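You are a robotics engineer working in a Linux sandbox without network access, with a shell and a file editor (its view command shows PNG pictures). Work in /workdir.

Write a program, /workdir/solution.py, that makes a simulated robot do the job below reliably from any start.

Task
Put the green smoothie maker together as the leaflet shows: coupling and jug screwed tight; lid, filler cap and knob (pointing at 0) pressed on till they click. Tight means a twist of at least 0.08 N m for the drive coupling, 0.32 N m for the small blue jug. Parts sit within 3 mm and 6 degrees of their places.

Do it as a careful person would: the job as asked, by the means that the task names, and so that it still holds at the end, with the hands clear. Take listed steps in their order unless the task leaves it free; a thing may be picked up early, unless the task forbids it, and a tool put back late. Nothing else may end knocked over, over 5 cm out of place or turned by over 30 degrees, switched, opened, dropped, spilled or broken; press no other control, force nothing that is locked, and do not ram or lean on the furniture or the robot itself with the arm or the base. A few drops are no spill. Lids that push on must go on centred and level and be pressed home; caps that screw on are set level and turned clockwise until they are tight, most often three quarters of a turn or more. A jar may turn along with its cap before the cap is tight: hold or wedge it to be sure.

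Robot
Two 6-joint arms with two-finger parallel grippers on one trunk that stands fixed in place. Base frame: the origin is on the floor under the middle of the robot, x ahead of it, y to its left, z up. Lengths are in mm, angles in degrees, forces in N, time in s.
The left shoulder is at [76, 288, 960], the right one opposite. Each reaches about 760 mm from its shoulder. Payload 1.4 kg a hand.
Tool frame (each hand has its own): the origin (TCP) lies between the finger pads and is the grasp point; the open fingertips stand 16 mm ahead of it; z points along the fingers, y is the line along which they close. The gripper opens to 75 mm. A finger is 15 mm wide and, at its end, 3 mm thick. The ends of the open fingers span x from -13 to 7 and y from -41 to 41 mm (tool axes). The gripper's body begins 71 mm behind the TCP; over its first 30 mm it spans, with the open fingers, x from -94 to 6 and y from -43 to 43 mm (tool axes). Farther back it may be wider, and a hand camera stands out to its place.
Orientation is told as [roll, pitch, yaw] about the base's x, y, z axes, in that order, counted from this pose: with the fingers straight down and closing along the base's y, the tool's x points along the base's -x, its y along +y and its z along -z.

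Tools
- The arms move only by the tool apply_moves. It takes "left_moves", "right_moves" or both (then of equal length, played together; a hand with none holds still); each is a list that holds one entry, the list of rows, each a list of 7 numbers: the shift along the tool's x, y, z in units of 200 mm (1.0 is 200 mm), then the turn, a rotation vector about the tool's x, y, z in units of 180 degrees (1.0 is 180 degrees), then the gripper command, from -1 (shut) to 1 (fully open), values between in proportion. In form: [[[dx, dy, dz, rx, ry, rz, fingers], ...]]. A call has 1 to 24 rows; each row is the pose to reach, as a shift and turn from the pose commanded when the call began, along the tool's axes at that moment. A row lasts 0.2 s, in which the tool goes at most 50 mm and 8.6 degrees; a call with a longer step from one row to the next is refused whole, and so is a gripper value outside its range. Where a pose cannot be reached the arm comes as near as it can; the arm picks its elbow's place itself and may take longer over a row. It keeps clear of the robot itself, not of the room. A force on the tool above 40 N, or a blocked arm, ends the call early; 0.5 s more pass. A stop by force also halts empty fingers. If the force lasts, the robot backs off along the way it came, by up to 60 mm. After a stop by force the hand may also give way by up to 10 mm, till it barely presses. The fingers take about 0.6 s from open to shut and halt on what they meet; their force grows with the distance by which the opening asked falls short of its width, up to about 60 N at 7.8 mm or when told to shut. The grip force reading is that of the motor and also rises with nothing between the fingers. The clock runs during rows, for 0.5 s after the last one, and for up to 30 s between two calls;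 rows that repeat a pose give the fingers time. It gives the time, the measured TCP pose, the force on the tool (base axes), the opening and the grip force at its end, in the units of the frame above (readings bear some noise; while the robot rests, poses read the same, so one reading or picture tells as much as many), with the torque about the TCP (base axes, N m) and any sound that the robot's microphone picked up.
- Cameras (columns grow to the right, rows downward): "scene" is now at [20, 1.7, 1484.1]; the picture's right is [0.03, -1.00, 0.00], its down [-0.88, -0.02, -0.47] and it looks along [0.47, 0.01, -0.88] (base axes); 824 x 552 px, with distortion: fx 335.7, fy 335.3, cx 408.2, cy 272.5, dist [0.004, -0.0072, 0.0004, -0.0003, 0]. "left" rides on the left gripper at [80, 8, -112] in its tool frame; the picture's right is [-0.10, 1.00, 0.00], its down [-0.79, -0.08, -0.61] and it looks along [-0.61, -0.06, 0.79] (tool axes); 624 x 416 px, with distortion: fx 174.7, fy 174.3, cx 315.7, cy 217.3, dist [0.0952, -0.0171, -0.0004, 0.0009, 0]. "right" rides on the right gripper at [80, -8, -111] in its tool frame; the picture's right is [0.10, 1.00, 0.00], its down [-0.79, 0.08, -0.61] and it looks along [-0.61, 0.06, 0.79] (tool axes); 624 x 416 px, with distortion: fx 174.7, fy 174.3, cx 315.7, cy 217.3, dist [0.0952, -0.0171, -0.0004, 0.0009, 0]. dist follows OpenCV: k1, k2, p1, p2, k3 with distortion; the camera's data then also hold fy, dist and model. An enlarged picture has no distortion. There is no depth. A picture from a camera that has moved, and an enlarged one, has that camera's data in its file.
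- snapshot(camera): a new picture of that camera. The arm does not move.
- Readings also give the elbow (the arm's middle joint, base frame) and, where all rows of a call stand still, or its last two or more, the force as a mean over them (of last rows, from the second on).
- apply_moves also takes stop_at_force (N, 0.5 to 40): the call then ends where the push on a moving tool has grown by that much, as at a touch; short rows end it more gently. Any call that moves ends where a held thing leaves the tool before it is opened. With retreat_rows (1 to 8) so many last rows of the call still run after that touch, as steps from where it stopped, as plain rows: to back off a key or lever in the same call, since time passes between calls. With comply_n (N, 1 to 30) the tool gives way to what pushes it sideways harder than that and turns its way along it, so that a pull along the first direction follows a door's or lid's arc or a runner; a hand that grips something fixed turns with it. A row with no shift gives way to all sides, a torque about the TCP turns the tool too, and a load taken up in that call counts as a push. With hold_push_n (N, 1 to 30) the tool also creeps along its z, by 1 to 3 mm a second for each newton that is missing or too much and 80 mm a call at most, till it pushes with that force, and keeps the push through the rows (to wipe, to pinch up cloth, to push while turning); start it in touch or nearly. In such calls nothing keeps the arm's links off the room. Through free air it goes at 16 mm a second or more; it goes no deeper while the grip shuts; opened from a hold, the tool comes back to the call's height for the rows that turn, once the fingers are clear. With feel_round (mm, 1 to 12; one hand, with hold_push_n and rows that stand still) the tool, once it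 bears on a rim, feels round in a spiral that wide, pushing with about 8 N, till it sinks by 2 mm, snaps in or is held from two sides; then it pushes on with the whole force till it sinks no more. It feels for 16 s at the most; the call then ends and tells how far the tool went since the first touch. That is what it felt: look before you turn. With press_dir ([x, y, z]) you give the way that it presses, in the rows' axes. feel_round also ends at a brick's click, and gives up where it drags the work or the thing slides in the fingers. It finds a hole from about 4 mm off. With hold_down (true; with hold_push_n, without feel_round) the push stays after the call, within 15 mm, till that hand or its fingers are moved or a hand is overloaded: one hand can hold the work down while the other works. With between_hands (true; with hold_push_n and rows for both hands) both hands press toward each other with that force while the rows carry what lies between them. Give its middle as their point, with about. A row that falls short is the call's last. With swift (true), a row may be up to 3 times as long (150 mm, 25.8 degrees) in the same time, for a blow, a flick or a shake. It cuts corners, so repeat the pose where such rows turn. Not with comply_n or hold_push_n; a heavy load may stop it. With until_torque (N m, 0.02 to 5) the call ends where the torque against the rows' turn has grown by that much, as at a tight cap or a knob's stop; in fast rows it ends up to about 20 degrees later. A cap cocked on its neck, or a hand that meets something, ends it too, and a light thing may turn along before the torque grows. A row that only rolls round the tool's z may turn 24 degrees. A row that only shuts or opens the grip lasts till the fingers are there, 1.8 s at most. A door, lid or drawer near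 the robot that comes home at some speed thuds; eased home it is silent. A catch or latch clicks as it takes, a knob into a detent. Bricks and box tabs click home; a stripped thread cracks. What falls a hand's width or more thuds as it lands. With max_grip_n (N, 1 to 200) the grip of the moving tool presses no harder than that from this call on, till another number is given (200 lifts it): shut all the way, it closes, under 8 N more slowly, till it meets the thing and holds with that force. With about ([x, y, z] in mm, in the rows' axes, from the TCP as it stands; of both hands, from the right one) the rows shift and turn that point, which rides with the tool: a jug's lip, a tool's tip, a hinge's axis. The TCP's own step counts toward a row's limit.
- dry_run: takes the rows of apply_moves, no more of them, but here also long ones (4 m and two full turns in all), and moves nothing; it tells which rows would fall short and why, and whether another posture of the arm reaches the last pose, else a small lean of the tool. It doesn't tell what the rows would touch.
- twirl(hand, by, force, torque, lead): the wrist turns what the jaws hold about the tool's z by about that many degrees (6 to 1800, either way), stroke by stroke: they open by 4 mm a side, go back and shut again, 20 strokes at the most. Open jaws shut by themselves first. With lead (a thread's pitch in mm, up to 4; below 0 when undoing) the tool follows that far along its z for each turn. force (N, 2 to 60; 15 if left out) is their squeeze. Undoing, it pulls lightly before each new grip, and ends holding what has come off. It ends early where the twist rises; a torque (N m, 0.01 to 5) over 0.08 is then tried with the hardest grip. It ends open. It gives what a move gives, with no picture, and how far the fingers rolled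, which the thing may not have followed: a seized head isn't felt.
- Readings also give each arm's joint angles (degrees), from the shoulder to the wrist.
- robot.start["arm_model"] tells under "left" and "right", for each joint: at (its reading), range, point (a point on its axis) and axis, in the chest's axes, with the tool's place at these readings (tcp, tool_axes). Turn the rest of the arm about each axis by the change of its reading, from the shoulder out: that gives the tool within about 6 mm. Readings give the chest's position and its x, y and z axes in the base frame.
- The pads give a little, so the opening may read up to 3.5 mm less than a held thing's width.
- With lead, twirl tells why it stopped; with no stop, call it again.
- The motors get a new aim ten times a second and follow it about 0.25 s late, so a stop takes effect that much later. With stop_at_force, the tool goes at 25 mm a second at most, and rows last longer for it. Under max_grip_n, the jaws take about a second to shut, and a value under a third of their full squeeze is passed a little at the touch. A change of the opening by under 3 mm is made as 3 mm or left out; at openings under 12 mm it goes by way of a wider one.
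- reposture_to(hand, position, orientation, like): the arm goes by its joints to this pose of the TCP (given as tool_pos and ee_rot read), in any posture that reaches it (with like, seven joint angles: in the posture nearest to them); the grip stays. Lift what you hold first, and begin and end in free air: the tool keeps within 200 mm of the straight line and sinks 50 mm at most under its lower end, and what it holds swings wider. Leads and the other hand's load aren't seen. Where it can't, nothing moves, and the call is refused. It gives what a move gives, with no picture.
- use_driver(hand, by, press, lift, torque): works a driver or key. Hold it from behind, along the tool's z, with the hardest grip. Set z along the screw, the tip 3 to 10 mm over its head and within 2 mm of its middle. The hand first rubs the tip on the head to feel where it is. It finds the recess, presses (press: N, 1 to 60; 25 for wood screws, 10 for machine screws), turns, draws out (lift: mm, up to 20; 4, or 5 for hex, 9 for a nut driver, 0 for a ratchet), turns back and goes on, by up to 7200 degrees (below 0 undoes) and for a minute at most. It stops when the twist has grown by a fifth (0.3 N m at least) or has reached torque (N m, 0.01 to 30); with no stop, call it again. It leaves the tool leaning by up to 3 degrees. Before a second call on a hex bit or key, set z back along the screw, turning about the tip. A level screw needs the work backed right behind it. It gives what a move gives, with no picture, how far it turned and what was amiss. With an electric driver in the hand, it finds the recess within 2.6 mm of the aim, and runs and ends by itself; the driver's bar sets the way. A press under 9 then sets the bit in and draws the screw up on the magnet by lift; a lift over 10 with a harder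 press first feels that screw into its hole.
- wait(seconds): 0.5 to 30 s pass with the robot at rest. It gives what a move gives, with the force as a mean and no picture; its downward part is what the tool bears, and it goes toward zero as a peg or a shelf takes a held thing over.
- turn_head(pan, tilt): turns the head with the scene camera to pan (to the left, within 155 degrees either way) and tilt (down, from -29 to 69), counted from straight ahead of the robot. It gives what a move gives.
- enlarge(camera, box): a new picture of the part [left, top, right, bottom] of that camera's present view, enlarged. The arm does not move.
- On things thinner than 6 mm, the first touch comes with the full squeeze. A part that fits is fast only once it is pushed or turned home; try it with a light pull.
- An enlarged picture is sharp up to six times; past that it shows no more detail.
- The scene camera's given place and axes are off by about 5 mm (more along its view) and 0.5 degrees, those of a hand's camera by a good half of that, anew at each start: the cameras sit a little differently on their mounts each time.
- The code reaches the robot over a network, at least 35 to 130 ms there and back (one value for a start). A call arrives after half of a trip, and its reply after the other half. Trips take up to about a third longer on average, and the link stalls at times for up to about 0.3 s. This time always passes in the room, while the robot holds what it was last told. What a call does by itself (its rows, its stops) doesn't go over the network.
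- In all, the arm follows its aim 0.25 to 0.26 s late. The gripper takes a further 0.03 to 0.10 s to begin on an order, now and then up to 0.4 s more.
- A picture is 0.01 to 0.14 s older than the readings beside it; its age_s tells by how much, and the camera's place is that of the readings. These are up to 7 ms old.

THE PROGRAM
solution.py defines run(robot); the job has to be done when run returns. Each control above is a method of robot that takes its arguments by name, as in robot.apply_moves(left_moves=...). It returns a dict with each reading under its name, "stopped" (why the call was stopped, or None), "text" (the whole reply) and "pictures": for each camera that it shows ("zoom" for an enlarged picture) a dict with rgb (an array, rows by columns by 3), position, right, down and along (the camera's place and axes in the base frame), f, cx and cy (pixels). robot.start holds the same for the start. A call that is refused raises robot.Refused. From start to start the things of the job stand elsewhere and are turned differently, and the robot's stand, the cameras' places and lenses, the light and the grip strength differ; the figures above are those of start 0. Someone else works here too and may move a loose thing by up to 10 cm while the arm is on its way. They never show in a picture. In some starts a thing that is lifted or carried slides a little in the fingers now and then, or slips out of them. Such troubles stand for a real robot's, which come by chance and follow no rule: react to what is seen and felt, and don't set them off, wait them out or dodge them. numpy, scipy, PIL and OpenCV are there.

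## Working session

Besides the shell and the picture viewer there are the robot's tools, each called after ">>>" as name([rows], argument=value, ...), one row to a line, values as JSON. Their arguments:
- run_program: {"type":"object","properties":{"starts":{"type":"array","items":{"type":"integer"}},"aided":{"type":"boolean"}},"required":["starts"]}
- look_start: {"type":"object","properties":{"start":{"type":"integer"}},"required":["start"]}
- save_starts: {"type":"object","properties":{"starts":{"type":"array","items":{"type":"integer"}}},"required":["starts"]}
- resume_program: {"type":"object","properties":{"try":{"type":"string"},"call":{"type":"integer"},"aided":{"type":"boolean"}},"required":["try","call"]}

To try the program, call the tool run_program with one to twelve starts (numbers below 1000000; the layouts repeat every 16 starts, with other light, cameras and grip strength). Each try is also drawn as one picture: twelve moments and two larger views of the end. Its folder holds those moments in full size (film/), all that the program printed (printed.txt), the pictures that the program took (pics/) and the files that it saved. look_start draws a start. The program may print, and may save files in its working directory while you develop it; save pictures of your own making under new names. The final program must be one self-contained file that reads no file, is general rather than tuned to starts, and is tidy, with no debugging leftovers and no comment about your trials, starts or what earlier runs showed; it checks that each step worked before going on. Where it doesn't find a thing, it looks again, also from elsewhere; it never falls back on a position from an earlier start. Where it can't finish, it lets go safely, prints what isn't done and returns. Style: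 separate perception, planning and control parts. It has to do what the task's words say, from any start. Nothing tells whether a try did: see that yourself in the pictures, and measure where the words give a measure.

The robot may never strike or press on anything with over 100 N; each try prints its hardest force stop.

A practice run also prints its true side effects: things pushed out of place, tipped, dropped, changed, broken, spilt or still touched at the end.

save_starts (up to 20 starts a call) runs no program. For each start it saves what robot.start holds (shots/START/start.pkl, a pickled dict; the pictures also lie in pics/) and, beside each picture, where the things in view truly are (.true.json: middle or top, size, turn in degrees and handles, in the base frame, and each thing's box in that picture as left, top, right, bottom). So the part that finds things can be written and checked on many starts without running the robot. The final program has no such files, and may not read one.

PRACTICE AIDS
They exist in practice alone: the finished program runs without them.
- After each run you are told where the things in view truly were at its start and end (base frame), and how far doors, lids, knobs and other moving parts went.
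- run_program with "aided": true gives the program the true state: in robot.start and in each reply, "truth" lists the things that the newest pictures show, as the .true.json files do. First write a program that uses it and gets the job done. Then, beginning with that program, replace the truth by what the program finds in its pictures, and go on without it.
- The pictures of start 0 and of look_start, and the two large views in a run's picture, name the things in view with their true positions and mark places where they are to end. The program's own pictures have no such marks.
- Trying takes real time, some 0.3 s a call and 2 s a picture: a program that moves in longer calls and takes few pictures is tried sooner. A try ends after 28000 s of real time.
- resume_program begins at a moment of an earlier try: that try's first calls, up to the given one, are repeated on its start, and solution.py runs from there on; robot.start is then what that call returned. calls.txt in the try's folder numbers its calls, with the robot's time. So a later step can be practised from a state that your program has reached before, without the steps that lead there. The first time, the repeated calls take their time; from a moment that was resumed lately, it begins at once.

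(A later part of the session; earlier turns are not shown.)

```bash
cd /workdir && cat src/g_plan.py
```

```text
# =============================================================================
# Planning: clearance, grasps and routes
# =============================================================================

# What each thing fills: tubes (inner radius, outer radius, bottom, top) and boxes (low corner, high corner).
BULK = {
    "base": ([(0, 63, 0, 55), (0, 57, 55, 82), (0, 50, 82, COLLAR_FLOOR), (COLLAR_IN, COLLAR_OUT, 90, COLLAR_TOP)],
             [((40, -43, 0), (134.5, 43, 34.5))]),
    "knob": ([(0, 16, 0, 18)], []),
    "coupling": ([(0, 15, 0, 12)], []),
    "foot": ([(0, 35, 0, FOOT_FLOOR), (31, 35, 0, 32)], [((-45, -7, 0), (45, 7, 10))]),
    "ring": ([(23, 30, 0, 4)], []),
    "jug": ([(26, 31, 0, 12), (26, 44, 12, 35), (42, 50, 35, 95), (49, 53, 95, 125), (52, 55, 125, 150)],
            [((48, -7, 46), (99, 7, 138))]),
    "lid": ([(0, 58, 0, 15), (18, 26, 0, 30)], []),
    "cap": ([(0, 22, 0, 28)], []),
    "robot": ([], [((-100, -450, 793), (PLATE_FRONT, 450, PLATE_TOP)),
                   ((0, 240, 850), (120, 360, 990)), ((0, -360, 850), (120, -240, 990))]),
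    "table": ([], [((-2000, -2000, 0), (2000, 2000, TRAY))]),
}
HAND_BODY = np.array([*((x, y, -88, 19) for x in (-78, -44, -10) for y in (-32, 0, 32)), *((-84, y, -59, 9) for y in range(-36, 37, 12)),
                      *((-44, 0, z, 38) for z in (-125, -165, -205))])
SIGHT_LINE = np.linspace((16, 0, -15, 8), (72, 0, -100, 3), 6)


def top_of(name):
    return max(tube[3] for tube in BULK[name][0])


def clearance(spheres, things):
    """The least gap between spheres (..., n, 4) and the named things at their poses."""
    points, least = spheres[..., :3], np.inf
    for name, pose in things.items():
        local = pose.inv @ points
        flat = np.stack([np.hypot(local[..., 0], local[..., 1]), local[..., 2]], axis=-1)
        tubes, boxes = BULK[name]
        spans = [(flat, (r0 or -r1, z0), (r1, z1)) for r0, r1, z0, z1 in tubes] + [(local, *box) for box in boxes]
        for where, low, high in spans:
            outside = np.maximum(np.subtract(low, where), where - high)
            gap = np.linalg.norm(np.maximum(outside, 0), axis=-1) + np.minimum(outside.max(axis=-1), 0)
            least = np.minimum(least, (gap - spheres[..., 3]).min(axis=-1))
    return least


def hand_spheres(opening, side, tip_allowance=0.0):
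    """Spheres (x, y, z, radius) that cover the hand, in the tool's frame."""
    spheres = []
    for back in (0, 7, 15, 24, 35, 48, 63, 80):
        radius = -tip_allowance * max(0, 1 - back / 30)
        for x in np.linspace(-7 - 0.9 * back, 7, 2 + back // 14):
            for y in (opening / 2, opening / 2 + min(3 + 0.36 * back, 26)):
                spheres += [(x, y, 16 - back, radius), (x, -y, 16 - back, radius)]
    return np.array([*spheres, *HAND_BODY, (84, 8 * side, -117, 24), (45, 0, -130, 16)], float)


def part_spheres(name, held):
    """Points on the outside of a held part, in the tool's frame."""
    tubes, boxes = BULK[name]
    points = [r * heading(a) + z * UP for _, r, *ends in tubes for z in ends for a in range(0, 360, 30)]
    points += [corner for box in boxes for edge in box_edges(*box) for corner in edge]
    return np.hstack([held @ np.array(points), np.zeros((len(points), 1))])


def placed(spheres, poses):
    return np.array([np.hstack([pose @ spheres[:, :3], spheres[:, 3:]]) for pose in poses])


def room(spheres, poses, things):
    """The clearance of the hand's spheres at each pose."""
    return clearance(placed(spheres, poses), things)


class Grip:
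    """How a part is taken, with the fingertips at that height: across its middle, or by its wall.

    The wall has that radius. The fingers come from the part's top (end 1) or, on a toppled part, from its bottom (end -1).
    Beyond the greatest lean the camera no longer sees the part's seat.
    """

    def __init__(self, name, opening, height, weight=0.0, wall=0.0, force=200, greatest_lean=90, end=1):
        self.name, self.opening, self.height, self.weight = name, opening, height, weight
        self.wall, self.force, self.greatest_lean, self.end = wall, force, greatest_lean, end
        self.depth = top_of(name) - height if end > 0 else height

    def outward(self, part):
        """The way in which the fingers come off a part at that pose."""
        return self.end * part.R[:, 2] if part.toppled else UP

    def way_off(self, part, gap):
        """The shift that takes the fingertips off the part and leaves a gap."""
        return (self.depth + gap) * self.outward(part)

    def pose(self, part, yaw, lean, side=0, tip=0.0):
        """The tool's pose at a part, which may lie askew or is to be tipped with its far side down."""
        middle = part @ ((self.height + self.end * 0.2 * max(0, lean - 50)) * UP)
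        axes, across = tool_axes(yaw, lean), side * self.wall * heading(yaw + 90)
        toe = axes @ [7 if lean >= 0 else -7, 0, 16]
        pose = Pose(middle + across - (axes @ [1, 0, 9]) * [1, 1, 0] - toe[2] * UP, axes)
        if part.tilt > 4.5:
            pose = pose.turned(rot_vector(rot_between(UP, self.end * part.R[:, 2])), middle)
        return pose.turned(side * tip * heading(yaw), part.p - across) if tip else pose


GRIPS = {grip.name: grip for grip in (
    Grip("base", 32, COLLAR_FLOOR + 1, wall=40.4),
    Grip("knob", 44, 3),
    Grip("coupling", 46, 1.5),
    Grip("foot", 24, 22, weight=1.0, wall=33),
    Grip("ring", 16, -3, wall=26.25, force=15),
    Grip("jug", 40, 131, weight=2.0, wall=54, greatest_lean=40),
    Grip("lid", 72, 17.5, weight=0.6),
    Grip("cap", 62, 10.5),
)}
NECK = Grip("jug", 75, 10, weight=2.0, end=-1)
YAWS = np.arange(-180, 180, 5)
LEANS = np.arange(-45, 75, 5)


def awkwardness(lean):
    """The more the tool leans, the lower its camera gets."""
    return max(0, lean - 25) ** 2 / 400


class Planner:
    """Chooses grasps and routes for one arm."""

    def __init__(self, calibration):
        self.calibration, self.side = calibration, calibration.side
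        self.failures, self.spare = [], 3.0

    @property
    def linkage(self):
        return self.calibration.linkage

    def margin(self, pose):
        """How far the joints stay from their limits at a pose; below zero it is out of reach."""
        joints = self.linkage.inverse(pose) - self.calibration.offsets
        return min(np.min(joints - JOINT_LOW), np.min(JOINT_HIGH - joints))

    def within_reach(self, pose):
        joints = self.linkage.inverse(pose, JOINT_LOW[ELBOW] + 3) - self.calibration.offsets
        return np.clip(joints, JOINT_LOW + 3, JOINT_HIGH - 3) + self.calibration.offsets

    def merits(self, grip, part, lean, side, things, rise=35.0, tip=0.0, spare=0.0):
        """How good each of YAWS is for holding the part at that pose, with the camera seeing it; below zero it will not do."""
        poses, outward = [grip.pose(part, yaw, lean, side, tip) for yaw in YAWS], grip.outward(part)
        reach = np.array([min(self.margin(pose) - 5, self.margin(pose.shifted(rise * outward)) - 1) for pose in poses]) - spare
        merit = np.minimum(reach / 15, 1)
        near = np.flatnonzero(reach > 0)
        if len(near):
            spheres = placed(hand_spheres(grip.opening, self.side, 9), [poses[i] for i in near])
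            withdrawn = clearance(spheres + [*40 * outward, 0], things if part.toppled else {"robot": Pose()})
            gap = (np.minimum(clearance(spheres, things), withdrawn) - 3) / 8
            merit[near] = np.minimum(merit[near], gap) * 0.6 + 0.4 * merit[near] * (gap > 0)
            if part.p[2] < TRAY + 50:
                screens = {other: pose for other, pose in things.items() if other not in (grip.name, "table")}
                merit[near] *= np.interp(room(SIGHT_LINE, [poses[i] for i in near], screens), [-20, -1, 0], [0.02, 0.45, 1])
        straight = np.cos(np.radians(YAWS - bearing(part.p - self.linkage.root)))
        return np.where(merit > 0, merit + 0.1 * (1 + straight) + 0.15 * np.cos(np.radians(2 * lean - 30)), -1.0)

    def table(self, grip, part, things, leans=LEANS, **options):
        sides = (-1, 1) if grip.wall else (0,)
        return {(lean, side): self.merits(grip, part, lean, side, things, **options) for lean in leans for side in sides}

    def route(self, start, end, spheres, things):
        """Poses from start to end by way of the joints, raised as far as it takes to stay clear."""
        wanted = min(18.0, *room(spheres, [start, end], things)) - 1
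        best, widest = None, -np.inf
        for level in np.arange(min(start.p[2], end.p[2]), 1130, 25):
            stations = [self.linkage.inverse(start)]
            stations += [self.within_reach(pose.raised(level - pose.p[2])) for pose in (start, end) if level > pose.p[2]]
            stations.append(self.linkage.inverse(end))
            path = [self.linkage.forward(joints) for a, b in zip(stations, stations[1:])
                    for joints in np.linspace(a, b, int(np.abs(b - a).max() / 4) + 2)[1:]]
            gap = room(spheres, path, things).min()
            if gap > widest + 0.5:
                best, widest = path, gap
            if gap >= wanted:
                break
        return best

    def vantage(self, point, swing, lean, back, up, things):
        """A pose within easy reach from which the hand's camera sees a point below the fingers."""
        yaw = bearing(point - self.linkage.root) + swing
        for extra in range(0, 50, 5):
            for rise in (0, 40, 80):
                pose = Pose(point + (up + rise) * UP - (back + extra) * heading(yaw), tool_axes(yaw, lean + extra))
                if self.margin(pose) > 10 and room(hand_spheres(75, self.side), [pose], things)[0] > 25:
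                    return pose
        return None

    @contextmanager
    def trial(self, grip, part, grasp):
        """Notes a grasp on a part at that pose as failed, unless all goes well."""
        self.failures.append((grip, part, grasp))
        yield
        self.failures.pop()

    def grasps(self, grip, scene, **options):
        """The merits of the grasps on a part where it is; those like one that has failed on it there count less."""
        part = scene.things[grip.name]
        table = self.table(grip, part, scene.around(), **options)
        for failed, place, (failed_yaw, failed_lean, _) in self.failures:
            for (lean, _), merits in table.items() if failed is grip and part.gap(place)[0] < 20 else ():
                alike = (np.abs(wrap(YAWS - failed_yaw)) < 12) & (abs(lean - failed_lean) < 12) & (merits > 0.1)
                merits[alike] = 0.1 + 0.2 * (merits[alike] - 0.1)
        return table

    def pickings(self, name, scene):
        """The merits of the grasps in which a loose part can be taken, as nearly as can be within its lanes."""
        astray = np.zeros(len(YAWS))
        for toward, spread in scene.lanes.get(name, ()):
            astray = np.maximum(astray, np.abs(wrap(YAWS - toward, 180)) - spread)
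        return narrowed(self.grasps(GRIPS[name], scene), *(lambda lean, most=most: astray <= most for most in (0, 5, 10, 20)))

    def seatings(self, name, scene):
        """The merits of the grasps in which a part can be set on its seat with the camera watching, with reach to spare."""
        for spare in np.arange(self.spare, -1, -3):
            puts = self.table(GRIPS[name], scene.seat(name), scene.around(name), rise=25, tip=SEATS[name].tip, spare=spare)
            if best_merit(puts) > 0.3:
                break
        least = min([lean for (lean, _), put in puts.items() if put.max() > 0.3], default=90)
        return narrowed(puts, lambda lean: outlook(name, scene) & (lean <= max(least, GRIPS[name].greatest_lean)))

    def transfer(self, name, scene):
        """The grasp (yaw, lean, side) that suits both a part's place and its seat, and the part's turn on the seat; or None."""
        part, puts, period = scene.things[name], self.seatings(name, scene), SEATS[name].period
        if best_merit(puts) < 0:
            raise Trouble(f"the seat of the {name} is out of reach")
        scores, grasps = common_grasps(self.pickings(name, scene), puts)
        turns = wrap(part.yaw - scene.seat(name).yaw + YAWS)
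        scores[np.abs(misfit(turns, period)) > 2.6] = -np.inf
        best = scores.argmax()
        log('plan', name, scores[best], grasps[best], turns[best])  # dev
        return (grasps[best], turns[best] - misfit(turns[best], period)) if scores[best] > -4 else None

    def stopover(self, name, scene):
        """A grasp and a free place on the worktop, with the right turn, for a part that can't go straight to its seat; or None."""
        part, picks, seatings = scene.things[name], self.pickings(name, scene), self.seatings(name, scene)
        spots = [spot for spot in free_spots(name, scene)
                 if spot[0] > 230 + SHAPES[name].radius and np.hypot(*(spot - self.linkage.root)[:2]) < 570]
        if scene.on_worktop(name) and not (spots and scene.lanes.get(name)):
            spots.append(np.append(scene.stands.get(name, part.p)[:2] if part.toppled else part.p[:2], TRAY))
        turns = part.yaw - scene.seat(name).yaw + YAWS[:, None] + YAWS
        choices = []
        while spots and len(choices) < 5 and best_merit(picks) > 0.1:
            spot = min(spots, key=lambda spot: np.linalg.norm(spot - part.p))
            spots = [other for other in spots if np.linalg.norm(other - spot) > 15 + SHAPES[name].radius / 2]
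            puts = self.table(GRIPS[name], upright(spot), scene.around(name))
            there, grasps = common_grasps(picks, puts, least=0.1)
            onward = minimum_filter1d(common_grasps(puts, seatings, least=0.15)[0], 5, mode="wrap")
            scores = (there[:, None] + onward - 0.1 * np.abs(misfit(turns, SEATS[name].period))).max(axis=1)
            best = scores.argmax()
            log('plan stop', name, spot, scores[best], grasps[best], YAWS[best])  # dev
            if np.isfinite(scores[best]):
                choices.append((scores[best] - 0.05 * len(choices), grasps[best], upright(spot, part.yaw + YAWS[best])))
        return max(choices, key=lambda choice: choice[0])[1:] if choices else None

    def turnabout(self, name, scene):
        """A grasp on the neck of the toppled jug, and where to lay it down with its mouth nearer to an arm; or None."""
        def remoteness(pose):
            return min(abs(np.hypot(*(pose @ (250 * UP) - Linkage(side).root)[:2]) - 330) for side in (-1, 1))

        picks = {key: pick for key, pick in self.grasps(NECK, scene, leans=np.arange(-90, 91, 10)).items() if pick.max() > 0.2}
        places = [place for place in resting_places(name, scene) if remoteness(place) < remoteness(scene.things[name]) - 40
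                  and np.hypot(*(place.p - self.linkage.root)[:2]) < 620]
        places.sort(key=lambda place: remoteness(place) + 0.3 * place.gap(scene.things[name])[0])
        for place in places if picks else ():
            puts = {key: self.merits(NECK, place, *key, scene.around(name)) for key in picks}
            merit, grasp = lasting_grasp(picks, puts, wrap(place.yaw - scene.things[name].yaw))
            if merit > 0.2:
                log('plan turn', merit, grasp, fp(place), bearing(place.R[:, 2]))  # dev
                return grasp, place
        return None

    def stroke(self, name, scene, angle):
        """The grasp from which a seated part can be turned farthest toward that angle."""
        part = scene.things[name]
        starts = self.grasps(GRIPS[name], scene, leans=LEANS[::2], rise=20)
        ways = self.table(GRIPS[name], part, scene.around(name), LEANS[::2], rise=10, spare=7)
        best = (-np.inf,)
        for key, start in starts.items():
            turn = np.minimum(free_turn(ways[key], int(np.sign(angle)) or 1), abs(angle))
            end = ways[key][(np.arange(len(YAWS)) + (np.sign(angle) * turn / 5).astype(int)) % len(YAWS)]
            score = (turn + 25 * (start + end)) * np.where(outlook(name, scene), 1, 0.2) - 40 * awkwardness(key[0])
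            score[start <= 0] = -np.inf
            best = max(best, (score.max(), (YAWS[score.argmax()], *key)))
        log('stroke plan', name, best)  # dev
        if not np.isfinite(best[0]):
            raise Trouble(f"the {name} is out of reach")
        return best[1]

    def tuck(self, name, scene, toward):
        """The grasp that has the fingers at that side of a part on its seat."""
        scores = {(lean, side): np.where(merits > 0, merits - awkwardness(lean) + 4 * side * np.sin(np.radians(toward - YAWS)), 0)
                  for (lean, side), merits in self.seatings(name, scene).items()}
        key = max(scores, key=lambda key: scores[key].max())
        return (YAWS[scores[key].argmax()], *key)

    def drag(self, name, scene, change):
        """The grasp on the collar or the foot by which the base can be slid as asked, and that change; None if there is none."""
        base, part = scene.things["base"], scene.things[name]
        there = {other: change @ pose if other in scene.mounted else pose for other, pose in scene.around().items()}
        starts, ends = self.table(GRIPS[name], part, scene.around()), self.table(GRIPS[name], change @ part, there)
        off_slot = (np.abs(wrap(YAWS - base.yaw, 180)) > 27) | (name != "base")
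        merit, grasp = lasting_grasp({key: start * off_slot for key, start in starts.items()}, ends, change.yaw)
        return (grasp, change) if merit > 0 else None

    def free_way(self, name, scene, grasp, angle):
        """How far toward that angle the hand can turn a seated part in that grasp; only short turns may go near the limits."""
        yaw, lean, side = grasp

        def free(spare):
            merits = self.merits(GRIPS[name], scene.seat(name), lean, side, scene.around(name), rise=10, spare=spare)
            return free_turn(merits, int(np.sign(angle)) or 1)[np.argmin(np.abs(wrap(YAWS - yaw)))]

        return np.sign(angle) * min(max(free(7), min(free(0), 25)), abs(angle))


def outlook(name, scene):
    """For each of YAWS, whether the camera has a good view of a part's seat."""
    toward, spread = SEATS[name].sector
    return np.abs(wrap(YAWS + 180 - scene.seat(name).yaw - toward)) <= spread


def best_merit(table):
    return max(merits.max() for merits in table.values())


def narrowed(table, *rules):
    """A table of merits with only the yaws that a rule allows at each lean, by the first rule that leaves a good grasp."""
    for allowed in rules:
        kept = {key: np.where(allowed(key[0]), merits, -1.0) for key, merits in table.items()}
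        if best_merit(kept) > 0.3:
            return kept
    return table


def misfit(turn, period):
    """By how much a part's turn on its seat is off the nearest one that fits."""
    return wrap(turn, period) if period else 0 * turn


def common_grasps(picks, puts, least=0.0):
    """For each of YAWS as the hand's turn on the way: the score of the best grasp that has merit in both tables, and that grasp."""
    keys = sorted(picks.keys() & puts.keys())
    ends = (np.arange(len(YAWS))[:, None] + YAWS // 5) % len(YAWS)
    scores = []
    for key in keys:
        pick, put = picks[key][:, None], puts[key][ends]
        both = np.minimum(pick, put)
        scores.append(np.where(both > least, both + 0.1 * (pick + put) - awkwardness(key[0]), -np.inf))
    scores = np.vstack(scores)
    return scores.max(axis=0), [(YAWS[row % len(YAWS)], *keys[row // len(YAWS)]) for row in scores.argmax(axis=0)]


def lasting_grasp(starts, ends, turn):
    """The best grasp that has merit both before and after a turn about the upright, as (merit, grasp)."""
    merits = {key: np.minimum(starts[key], np.roll(ends[key], -round(turn / 5))) for key in starts}
    key = max(merits, key=lambda key: merits[key].max())
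    return merits[key].max(), (YAWS[merits[key].argmax()], *key)


def free_turn(merits, way):
    """For each of YAWS, by how many degrees the hand can go on turning that way."""
    free = [np.roll(merits, -way * k) > 0.2 for k in range(1, 25)]
    return 5 * np.cumprod(free, axis=0).sum(axis=0)


def among(places, points):
    """Which points lie between places that are known to be on the worktop, or nearly so."""
    hull = cv2.convexHull(np.float32(places)[:, :2].copy())
    return np.array([cv2.pointPolygonTest(hull, tuple(point[:2]), True) > -4 for point in points])


def free_spots(name, scene):
    """Places between those where things have stood that are level and leave room for a part."""
    spots = WORKTOP[::4, ::4].reshape(-1, 3)
    spots = spots[among(scene.places, spots)]
    stand, width = BULK[name][0][0][1], np.abs(part_spheres(name, Pose())[:, :2]).max()
    disc = np.vstack([circle(radius, int(radius)) for radius in np.arange(4, max(stand + 8, 35), 5)])
    spheres = np.hstack([spots + top_of(name) / 2 * UP, np.full((len(spots), 1), width + 12)])
    return spots[scene.worktop.plain(spots[:, None] + disc).all(axis=1) & (clearance(spheres[:, None], scene.around(name, "table")) > 0)]


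def resting_places(name, scene):
    """Poses in which a toppled part lies clear of the other things, with both ends between places where things have stood."""
    part, spots = scene.things[name], WORKTOP[::13, ::13].reshape(-1, 3)
    known = [*scene.places, part.p, part @ (top_of(name) * UP)]
    shifts = (spots[among(known, spots)] - part.p) * [1, 1, 0]
    places = [part.turned(turn * UP, part.p).shifted(shift) for turn in range(-150, 151, 30) for shift in shifts]
    clear = room(part_spheres(name, Pose()), places, scene.around(name, "table")) > 15
    return list(np.array(places)[clear & among(known, [place @ (top_of(name) * UP) for place in places])])


def handier_place(scene):
    """Where the base should be slid over the bare table so that both arms reach it well; None if it may stay."""
    base = scene.things["base"]
    left, right = Linkage(1).root, Linkage(-1).root
    wrists = SHAFT + 100 * np.array([heading(angle) for angle in (-74, 0, 74)])

    def stretch(pose):
        knob = np.linalg.norm((pose @ wrists - left)[:, :2], axis=1).min() + 45
        return max(500, knob * ("knob" not in scene.mounted), *(np.hypot(*(pose.p - root)[:2]) for root in (left, right)))

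    def cost(pose):
        distance, turn = base.gap(pose)
        return stretch(pose) + 0.1 * distance + 0.4 * turn

    if stretch(base) < 545:
        return None
    outline = [(x, y, 0) for x in range(50, 147, 4) for y in (-44, 44)] + [(146, y, 0) for y in range(-44, 45, 4)]
    outline = np.vstack([circle(62, 90), outline])
    places = [upright(base.p + distance * heading(direction), base.yaw + turn) for direction in range(100, 261, 4)
              for distance in range(8, 230, 4) for turn in (0, -10, 10, -25, 25)]
    for place in sorted(places, key=cost):
        if cost(place) > cost(base) - 15:
            return None
        if all(scene.worktop.bare(base.toward(place, share) @ outline).all() for share in np.linspace(1, 0.1, 19)):
            return place
    return None
```

>>> run_program(starts=[300,301,302,303,304,305,306,307,308,309,310,311])

```text
start 300: the program ran to its end; ended at 825 s after 689 calls; force stops 0; side effects: none; picture: runs/061_start300/film.png
truly, at the start (base frame, mm): green motor base middle [524.0, 15.0, 792.0], turned -92.0 degrees; jug foot middle [542.0, 353.0, 760.0], turned -120.0 degrees; sealing ring middle [525.0, 216.0, 754.0], turned -83.0 degrees; speed knob middle [421.0, 276.0, 753.0], turned 172.0 degrees; drive coupling middle [431.0, 204.0, 750.0], turned -83.0 degrees; small blue jug middle [561.0, -284.0, 819.0], turned 98.0 degrees; small black lid middle [453.0, -163.0, 759.0], turned -82.0 degrees; yellow filler cap middle [451.0, -328.0, 758.0], turned -82.0 degrees; baking tray middle [509.0, -234.0, 746.0], turned -82.0 degrees; baking tray middle [478.0, 270.0, 746.0], turned -83.0 degrees
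truly, at the end (base frame, mm): green motor base middle [425.0, 0.0, 792.0], turned -95.0 degrees; jug foot middle [461.0, -2.0, 848.0], turned -95.0 degrees; sealing ring middle [460.0, -1.0, 854.0], turned -119.0 degrees; speed knob middle [366.0, 6.0, 783.0], turned -94.0 degrees; drive coupling middle [460.0, -3.0, 838.0], turned -98.0 degrees; small blue jug middle [463.0, 19.0, 931.0], turned -95.0 degrees; small black lid middle [461.0, -2.0, 1011.0], turned -54.0 degrees; yellow filler cap middle [461.0, -2.0, 1032.0], turned -42.0 degrees; baking tray middle [478.0, 270.0, 746.0], turned -83.0 degrees; baking tray middle [509.0, -234.0, 746.0], turned -82.0 degrees
The smoothie maker is put together.

start 301: the program ran to its end; ended at 1011 s after 926 calls; force stops 0; side effects: none; picture: runs/061_start301/film.png
truly, at the start (base frame, mm): green motor base middle [584.0, 47.0, 792.0], turned -86.0 degrees; jug foot middle [568.0, 349.0, 760.0], turned -73.0 degrees; sealing ring middle [562.0, 229.0, 754.0], turned -93.0 degrees; speed knob middle [432.0, 347.0, 753.0], turned 133.0 degrees; drive coupling middle [467.0, 234.0, 750.0], turned -93.0 degrees; small blue jug middle [609.0, -277.0, 819.0], turned 86.0 degrees; small black lid middle [528.0, -137.0, 759.0], turned -94.0 degrees; yellow filler cap middle [493.0, -298.0, 758.0], turned -94.0 degrees; baking tray middle [525.0, 291.0, 746.0], turned -93.0 degrees
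truly, at the end (base frame, mm): green motor base middle [471.0, 8.0, 792.0], turned -87.0 degrees; jug foot middle [593.0, -282.0, 786.0], turned 157.0 degrees; sealing ring middle [589.0, -287.0, 786.0], turned 150.0 degrees; speed knob middle [413.0, 5.0, 783.0], turned -87.0 degrees; drive coupling middle [507.0, 10.0, 838.0], turned -102.0 degrees; small blue jug middle [557.0, -364.0, 786.0], turned 138.0 degrees; small black lid middle [528.0, -137.0, 759.0], turned -94.0 degrees; yellow filler cap middle [477.0, -284.0, 758.0], turned -89.0 degrees; baking tray middle [525.0, 292.0, 746.0], turned -93.0 degrees
jug: the jug does not go in
jug: the jug is not where it was
jug: the jug is not where it was
jug: stopped in row 8 (right hand): the arm was blocked
jug: stopped in row 23 (right hand): the arm was blocked (forearm on something outside)
jug: stopped in row 24 (right hand): the arm was blocked
jug: stopped in row 17 (right hand): the arm was blocked
jug: stopped in row 18 (right hand): the arm was blocked (forearm on something outside)
Not done: jug, lid, cap

start 302: the program ran to its end; ended at 880 s after 729 calls; force stops 0; side effects: none; picture: runs/061_start302/film.png
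truly, at the start (base frame, mm): green motor base middle [514.0, 22.0, 792.0], turned -86.0 degrees; jug foot middle [422.0, 321.0, 760.0], turned 85.0 degrees; sealing ring middle [513.0, 228.0, 754.0], turned -86.0 degrees; speed knob middle [637.0, 252.0, 749.0], turned 167.0 degrees; drive coupling middle [418.0, 222.0, 750.0], turned -86.0 degrees; small blue jug middle [553.0, -298.0, 819.0], turned 105.0 degrees; small black lid middle [431.0, -191.0, 759.0], turned -75.0 degrees; yellow filler cap middle [449.0, -355.0, 758.0], turned -75.0 degrees; baking tray middle [469.0, 286.0, 746.0], turned -86.0 degrees; baking tray middle [495.0, -255.0, 746.0], turned -75.0 degrees
truly, at the end (base frame, mm): green motor base middle [418.0, -4.0, 792.0], turned -91.0 degrees; jug foot middle [453.0, -5.0, 848.0], turned 88.0 degrees; sealing ring middle [452.0, -5.0, 854.0], turned -120.0 degrees; speed knob middle [359.0, -3.0, 783.0], turned -91.0 degrees; drive coupling middle [453.0, -5.0, 838.0], turned -93.0 degrees; small blue jug middle [454.0, 16.0, 931.0], turned -92.0 degrees; small black lid middle [453.0, -5.0, 1011.0], turned -53.0 degrees; yellow filler cap middle [453.0, -5.0, 1032.0], turned -30.0 degrees; baking tray middle [469.0, 286.0, 746.0], turned -86.0 degrees; baking tray middle [495.0, -255.0, 746.0], turned -75.0 degrees
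foot: stopped in row 3 (left hand): the held thing left the tool
The smoothie maker is put together.

start 303: the program ran to its end; ended at 868 s after 755 calls; force stops 0; side effects: none; picture: runs/061_start303/film.png
truly, at the start (base frame, mm): green motor base middle [418.0, -31.0, 792.0], turned -59.0 degrees; jug foot middle [290.0, 300.0, 760.0], turned 148.0 degrees; sealing ring middle [352.0, 182.0, 754.0], turned -45.0 degrees; speed knob middle [231.0, 175.0, 753.0], turned -96.0 degrees; drive coupling middle [285.0, 115.0, 750.0], turned -45.0 degrees; small blue jug middle [765.0, -201.0, 819.0], turned 116.0 degrees; small black lid middle [625.0, -121.0, 759.0], turned -64.0 degrees; baking tray middle [281.0, 197.0, 746.0], turned -45.0 degrees; leaflet middle [525.0, 404.0, 873.0], turned -45.0 degrees
truly, at the end (base frame, mm): green motor base middle [415.0, -29.0, 792.0], turned -62.0 degrees; jug foot middle [448.0, -14.0, 848.0], turned 118.0 degrees; sealing ring middle [447.0, -13.0, 854.0], turned -117.0 degrees; speed knob middle [364.0, -57.0, 783.0], turned -61.0 degrees; drive coupling middle [447.0, -12.0, 838.0], turned -28.0 degrees; small blue jug middle [437.0, 5.0, 931.0], turned -61.0 degrees; small black lid middle [448.0, -14.0, 1011.0], turned -49.0 degrees; yellow filler cap middle [448.0, -14.0, 1032.0], turned -32.0 degrees; leaflet middle [525.0, 404.0, 873.0], turned -45.0 degrees; baking tray middle [282.0, 197.0, 746.0], turned -45.0 degrees
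The smoothie maker is put together.

start 304: the program ran to its end; ended at 830 s after 746 calls; force stops 0; side effects: none; picture: runs/061_start304/film.png
truly, at the start (base frame, mm): green motor base middle [425.0, -21.0, 792.0], turned -56.0 degrees; jug foot middle [306.0, 281.0, 760.0], turned 83.0 degrees; sealing ring middle [352.0, 182.0, 754.0], turned -45.0 degrees; speed knob middle [183.0, 162.0, 753.0], turned -115.0 degrees; drive coupling middle [285.0, 115.0, 750.0], turned -45.0 degrees; small blue jug middle [730.0, -208.0, 819.0], turned 144.0 degrees; small black lid middle [569.0, -201.0, 759.0], turned -36.0 degrees; yellow filler cap middle [685.0, -318.0, 758.0], turned -36.0 degrees; baking tray middle [282.0, 197.0, 746.0], turned -45.0 degrees; leaflet middle [632.0, 345.0, 873.0], turned -34.0 degrees
truly, at the end (base frame, mm): green motor base middle [422.0, -18.0, 792.0], turned -61.0 degrees; jug foot middle [453.0, 0.0, 848.0], turned 119.0 degrees; sealing ring middle [453.0, 0.0, 854.0], turned -117.0 degrees; speed knob middle [371.0, -47.0, 783.0], turned -60.0 degrees; drive coupling middle [453.0, -1.0, 838.0], turned -50.0 degrees; small blue jug middle [443.0, 18.0, 931.0], turned -61.0 degrees; small black lid middle [453.0, 0.0, 1011.0], turned -11.0 degrees; yellow filler cap middle [453.0, 0.0, 1032.0], turned -1.0 degrees; baking tray middle [282.0, 197.0, 746.0], turned -45.0 degrees; leaflet middle [632.0, 345.0, 873.0], turned -34.0 degrees
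The smoothie maker is put together.

start 305: the program ran to its end; ended at 842 s after 789 calls; force stops 0; side effects: none; picture: runs/061_start305/film.png
truly, at the start (base frame, mm): green motor base middle [609.0, -7.0, 792.0], turned -86.0 degrees; jug foot middle [592.0, 282.0, 760.0], turned 75.0 degrees; sealing ring middle [575.0, 179.0, 754.0], turned -87.0 degrees; speed knob middle [454.0, 260.0, 753.0], turned -32.0 degrees; drive coupling middle [480.0, 173.0, 750.0], turned -87.0 degrees; small blue jug middle [614.0, -336.0, 819.0], turned 96.0 degrees; small black lid middle [510.0, -213.0, 759.0], turned -84.0 degrees; yellow filler cap middle [503.0, -378.0, 758.0], turned -84.0 degrees; baking tray middle [563.0, -285.0, 746.0], turned -84.0 degrees; baking tray middle [531.0, 236.0, 746.0], turned -87.0 degrees
truly, at the end (base frame, mm): green motor base middle [470.0, -5.0, 792.0], turned -87.0 degrees; jug foot middle [506.0, -4.0, 848.0], turned 92.0 degrees; sealing ring middle [506.0, -3.0, 854.0], turned -128.0 degrees; speed knob middle [412.0, -8.0, 783.0], turned -88.0 degrees; drive coupling middle [506.0, -3.0, 838.0], turned -107.0 degrees; small blue jug middle [505.0, 17.0, 931.0], turned -89.0 degrees; small black lid middle [506.0, -4.0, 1011.0], turned -59.0 degrees; yellow filler cap middle [506.0, -4.0, 1032.0], turned -39.0 degrees; baking tray middle [531.0, 236.0, 746.0], turned -87.0 degrees; baking tray middle [563.0, -285.0, 746.0], turned -84.0 degrees
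ring: the ring is not where it was
The smoothie maker is put together.

start 306: the program ran to its end; ended at 830 s after 724 calls; force stops 0; side effects: none; picture: runs/061_start306/film.png
truly, at the start (base frame, mm): green motor base middle [458.0, 6.0, 792.0], turned 139.0 degrees; jug foot middle [295.0, 265.0, 760.0], turned 131.0 degrees; sealing ring middle [351.0, 162.0, 754.0], turned -42.0 degrees; speed knob middle [210.0, 117.0, 753.0], turned -124.0 degrees; drive coupling middle [287.0, 92.0, 750.0], turned -42.0 degrees; small blue jug middle [703.0, -198.0, 819.0], turned 136.0 degrees; small black lid middle [544.0, -168.0, 759.0], turned -44.0 degrees; yellow filler cap middle [643.0, -300.0, 758.0], turned -44.0 degrees; baking tray middle [280.0, 173.0, 746.0], turned -42.0 degrees; leaflet middle [554.0, 344.0, 873.0], turned -60.0 degrees
truly, at the end (base frame, mm): green motor base middle [458.0, 7.0, 792.0], turned 139.0 degrees; jug foot middle [435.0, -19.0, 848.0], turned 138.0 degrees; sealing ring middle [434.0, -18.0, 854.0], turned -118.0 degrees; speed knob middle [497.0, 51.0, 783.0], turned 139.0 degrees; drive coupling middle [435.0, -20.0, 838.0], turned -23.0 degrees; small blue jug middle [450.0, -34.0, 931.0], turned 137.0 degrees; small black lid middle [435.0, -19.0, 1011.0], turned -24.0 degrees; yellow filler cap middle [435.0, -19.0, 1032.0], turned -9.0 degrees; baking tray middle [280.0, 173.0, 746.0], turned -42.0 degrees; leaflet middle [554.0, 344.0, 873.0], turned -60.0 degrees
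coupling: the coupling is not where it was
The smoothie maker is put together.

start 307: the program ran to its end; ended at 833 s after 699 calls; force stops 0; side effects: none; picture: runs/061_start307/film.png
truly, at the start (base frame, mm): green motor base middle [411.0, -28.0, 792.0], turned 132.0 degrees; jug foot middle [278.0, 299.0, 760.0], turned 128.0 degrees; sealing ring middle [355.0, 177.0, 754.0], turned -43.0 degrees; speed knob middle [220.0, 129.0, 753.0], turned -93.0 degrees; drive coupling middle [290.0, 108.0, 750.0], turned -43.0 degrees; small blue jug middle [730.0, -171.0, 819.0], turned 140.0 degrees; small black lid middle [569.0, -155.0, 759.0], turned -40.0 degrees; yellow filler cap middle [679.0, -278.0, 758.0], turned -40.0 degrees; baking tray middle [284.0, 190.0, 746.0], turned -43.0 degrees; leaflet middle [562.0, 325.0, 873.0], turned -47.0 degrees
truly, at the end (base frame, mm): green motor base middle [411.0, -28.0, 792.0], turned 132.0 degrees; jug foot middle [384.0, -50.0, 848.0], turned 132.0 degrees; sealing ring middle [383.0, -49.0, 854.0], turned -126.0 degrees; speed knob middle [455.0, 11.0, 783.0], turned 132.0 degrees; drive coupling middle [384.0, -51.0, 838.0], turned -43.0 degrees; small blue jug middle [398.0, -66.0, 931.0], turned 131.0 degrees; small black lid middle [384.0, -50.0, 1011.0], turned -19.0 degrees; yellow filler cap middle [384.0, -50.0, 1033.0], turned -5.0 degrees; baking tray middle [284.0, 190.0, 746.0], turned -43.0 degrees; leaflet middle [562.0, 325.0, 873.0], turned -47.0 degrees
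The smoothie maker is put together.

start 308: the program ran to its end; ended at 963 s after 822 calls; force stops 0; side effects: none; picture: runs/061_start308/film.png
truly, at the start (base frame, mm): green motor base middle [499.0, -116.0, 792.0], turned -96.0 degrees; jug foot middle [518.0, 157.0, 760.0], turned 171.0 degrees; sealing ring middle [546.0, 71.0, 754.0], turned -88.0 degrees; speed knob middle [444.0, 247.0, 753.0], turned -107.0 degrees; drive coupling middle [451.0, 67.0, 750.0], turned -88.0 degrees; small blue jug middle [601.0, -466.0, 819.0], turned 95.0 degrees; small black lid middle [499.0, -340.0, 759.0], turned -85.0 degrees; yellow filler cap middle [489.0, -505.0, 758.0], turned -85.0 degrees; baking tray middle [551.0, -414.0, 746.0], turned -85.0 degrees; baking tray middle [504.0, 129.0, 746.0], turned -88.0 degrees
truly, at the end (base frame, mm): green motor base middle [476.0, -78.0, 792.0], turned -99.0 degrees; jug foot middle [510.0, -84.0, 848.0], turned 81.0 degrees; sealing ring middle [509.0, -83.0, 854.0], turned -112.0 degrees; speed knob middle [418.0, -69.0, 783.0], turned -99.0 degrees; small blue jug middle [513.0, -63.0, 931.0], turned -99.0 degrees; small black lid middle [510.0, -84.0, 1011.0], turned -54.0 degrees; yellow filler cap middle [510.0, -84.0, 1032.0], turned -35.0 degrees; baking tray middle [551.0, -414.0, 746.0], turned -85.0 degrees
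ring: the seat of the ring is out of reach
ring: the seat of the ring is out of reach
ring: the seat of the ring is out of reach
The smoothie maker is put together.

start 309: the program ran to its end; ended at 966 s after 846 calls; force stops 1, the hardest at 40 N; side effects: none; picture: runs/061_start309/film.png
truly, at the start (base frame, mm): green motor base middle [481.0, -99.0, 792.0], turned -88.0 degrees; jug foot middle [617.0, 226.0, 760.0], turned 60.0 degrees; sealing ring middle [578.0, 80.0, 754.0], turned -90.0 degrees; speed knob middle [512.0, 155.0, 753.0], turned 109.0 degrees; drive coupling middle [483.0, 80.0, 750.0], turned -90.0 degrees; small blue jug middle [564.0, -461.0, 819.0], turned 92.0 degrees; small black lid middle [470.0, -330.0, 759.0], turned -88.0 degrees; yellow filler cap middle [450.0, -494.0, 758.0], turned -88.0 degrees; baking tray middle [517.0, -406.0, 746.0], turned -88.0 degrees
truly, at the end (base frame, mm): green motor base middle [481.0, -97.0, 792.0], turned -90.0 degrees; jug foot middle [516.0, -97.0, 848.0], turned 90.0 degrees; sealing ring middle [517.0, -98.0, 854.0], turned -137.0 degrees; speed knob middle [422.0, -97.0, 783.0], turned -89.0 degrees; small blue jug middle [517.0, -76.0, 931.0], turned -91.0 degrees; small black lid middle [516.0, -97.0, 1011.0], turned -58.0 degrees; yellow filler cap middle [516.0, -97.0, 1032.0], turned -38.0 degrees; baking tray middle [517.0, -406.0, 746.0], turned -88.0 degrees
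ring: the ring is not where it was
ring: the seat of the ring is out of reach
left hand: stopped in row 14 (left hand): the force on the tool passed its limit at 40 N (the readings are from after the stop)
The smoothie maker is put together.

start 310: the program ran to its end; ended at 827 s after 687 calls; force stops 0; side effects: none; picture: runs/061_start310/film.png
truly, at the start (base frame, mm): green motor base middle [512.0, -16.0, 792.0], turned -74.0 degrees; jug foot middle [569.0, 348.0, 760.0], turned 132.0 degrees; sealing ring middle [528.0, 180.0, 754.0], turned -90.0 degrees; speed knob middle [423.0, 336.0, 753.0], turned 1.0 degrees; drive coupling middle [433.0, 180.0, 750.0], turned -90.0 degrees; small blue jug middle [498.0, -355.0, 819.0], turned 90.0 degrees; small black lid middle [408.0, -221.0, 759.0], turned -90.0 degrees; yellow filler cap middle [383.0, -384.0, 758.0], turned -90.0 degrees; baking tray middle [488.0, 240.0, 746.0], turned -90.0 degrees; baking tray middle [453.0, -299.0, 746.0], turned -90.0 degrees
truly, at the end (base frame, mm): green motor base middle [444.0, -8.0, 792.0], turned -82.0 degrees; jug foot middle [479.0, -3.0, 848.0], turned 97.0 degrees; sealing ring middle [478.0, -2.0, 854.0], turned -123.0 degrees; speed knob middle [386.0, -16.0, 783.0], turned -82.0 degrees; drive coupling middle [479.0, -3.0, 838.0], turned -101.0 degrees; small blue jug middle [477.0, 19.0, 931.0], turned -83.0 degrees; small black lid middle [479.0, -3.0, 1011.0], turned -70.0 degrees; yellow filler cap middle [479.0, -3.0, 1032.0], turned -40.0 degrees; baking tray middle [453.0, -299.0, 746.0], turned -90.0 degrees; baking tray middle [488.0, 240.0, 746.0], turned -90.0 degrees
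ring: the seat of the ring is out of reach
The smoothie maker is put together.

start 311: the program ran to its end; ended at 943 s after 800 calls; force stops 0; side effects: none; picture: runs/061_start311/film.png
truly, at the start (base frame, mm): green motor base middle [528.0, -18.0, 792.0], turned -97.0 degrees; jug foot middle [542.0, 311.0, 760.0], turned 28.0 degrees; sealing ring middle [574.0, 174.0, 754.0], turned -88.0 degrees; speed knob middle [438.0, 225.0, 753.0], turned 137.0 degrees; drive coupling middle [479.0, 171.0, 750.0], turned -88.0 degrees; small blue jug middle [570.0, -326.0, 819.0], turned 91.0 degrees; small black lid middle [477.0, -194.0, 759.0], turned -89.0 degrees; yellow filler cap middle [455.0, -357.0, 758.0], turned -89.0 degrees; baking tray middle [524.0, -271.0, 746.0], turned -89.0 degrees; baking tray middle [533.0, 232.0, 746.0], turned -88.0 degrees
truly, at the end (base frame, mm): green motor base middle [477.0, 2.0, 792.0], turned -100.0 degrees; jug foot middle [512.0, -4.0, 848.0], turned 80.0 degrees; sealing ring middle [512.0, -3.0, 854.0], turned -100.0 degrees; speed knob middle [420.0, 12.0, 783.0], turned -99.0 degrees; small blue jug middle [517.0, 17.0, 931.0], turned -101.0 degrees; small black lid middle [512.0, -4.0, 1011.0], turned -69.0 degrees; yellow filler cap middle [512.0, -4.0, 1032.0], turned -45.0 degrees; baking tray middle [524.0, -271.0, 746.0], turned -89.0 degrees; baking tray middle [533.0, 232.0, 746.0], turned -88.0 degrees
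The smoothie maker is put together.
```

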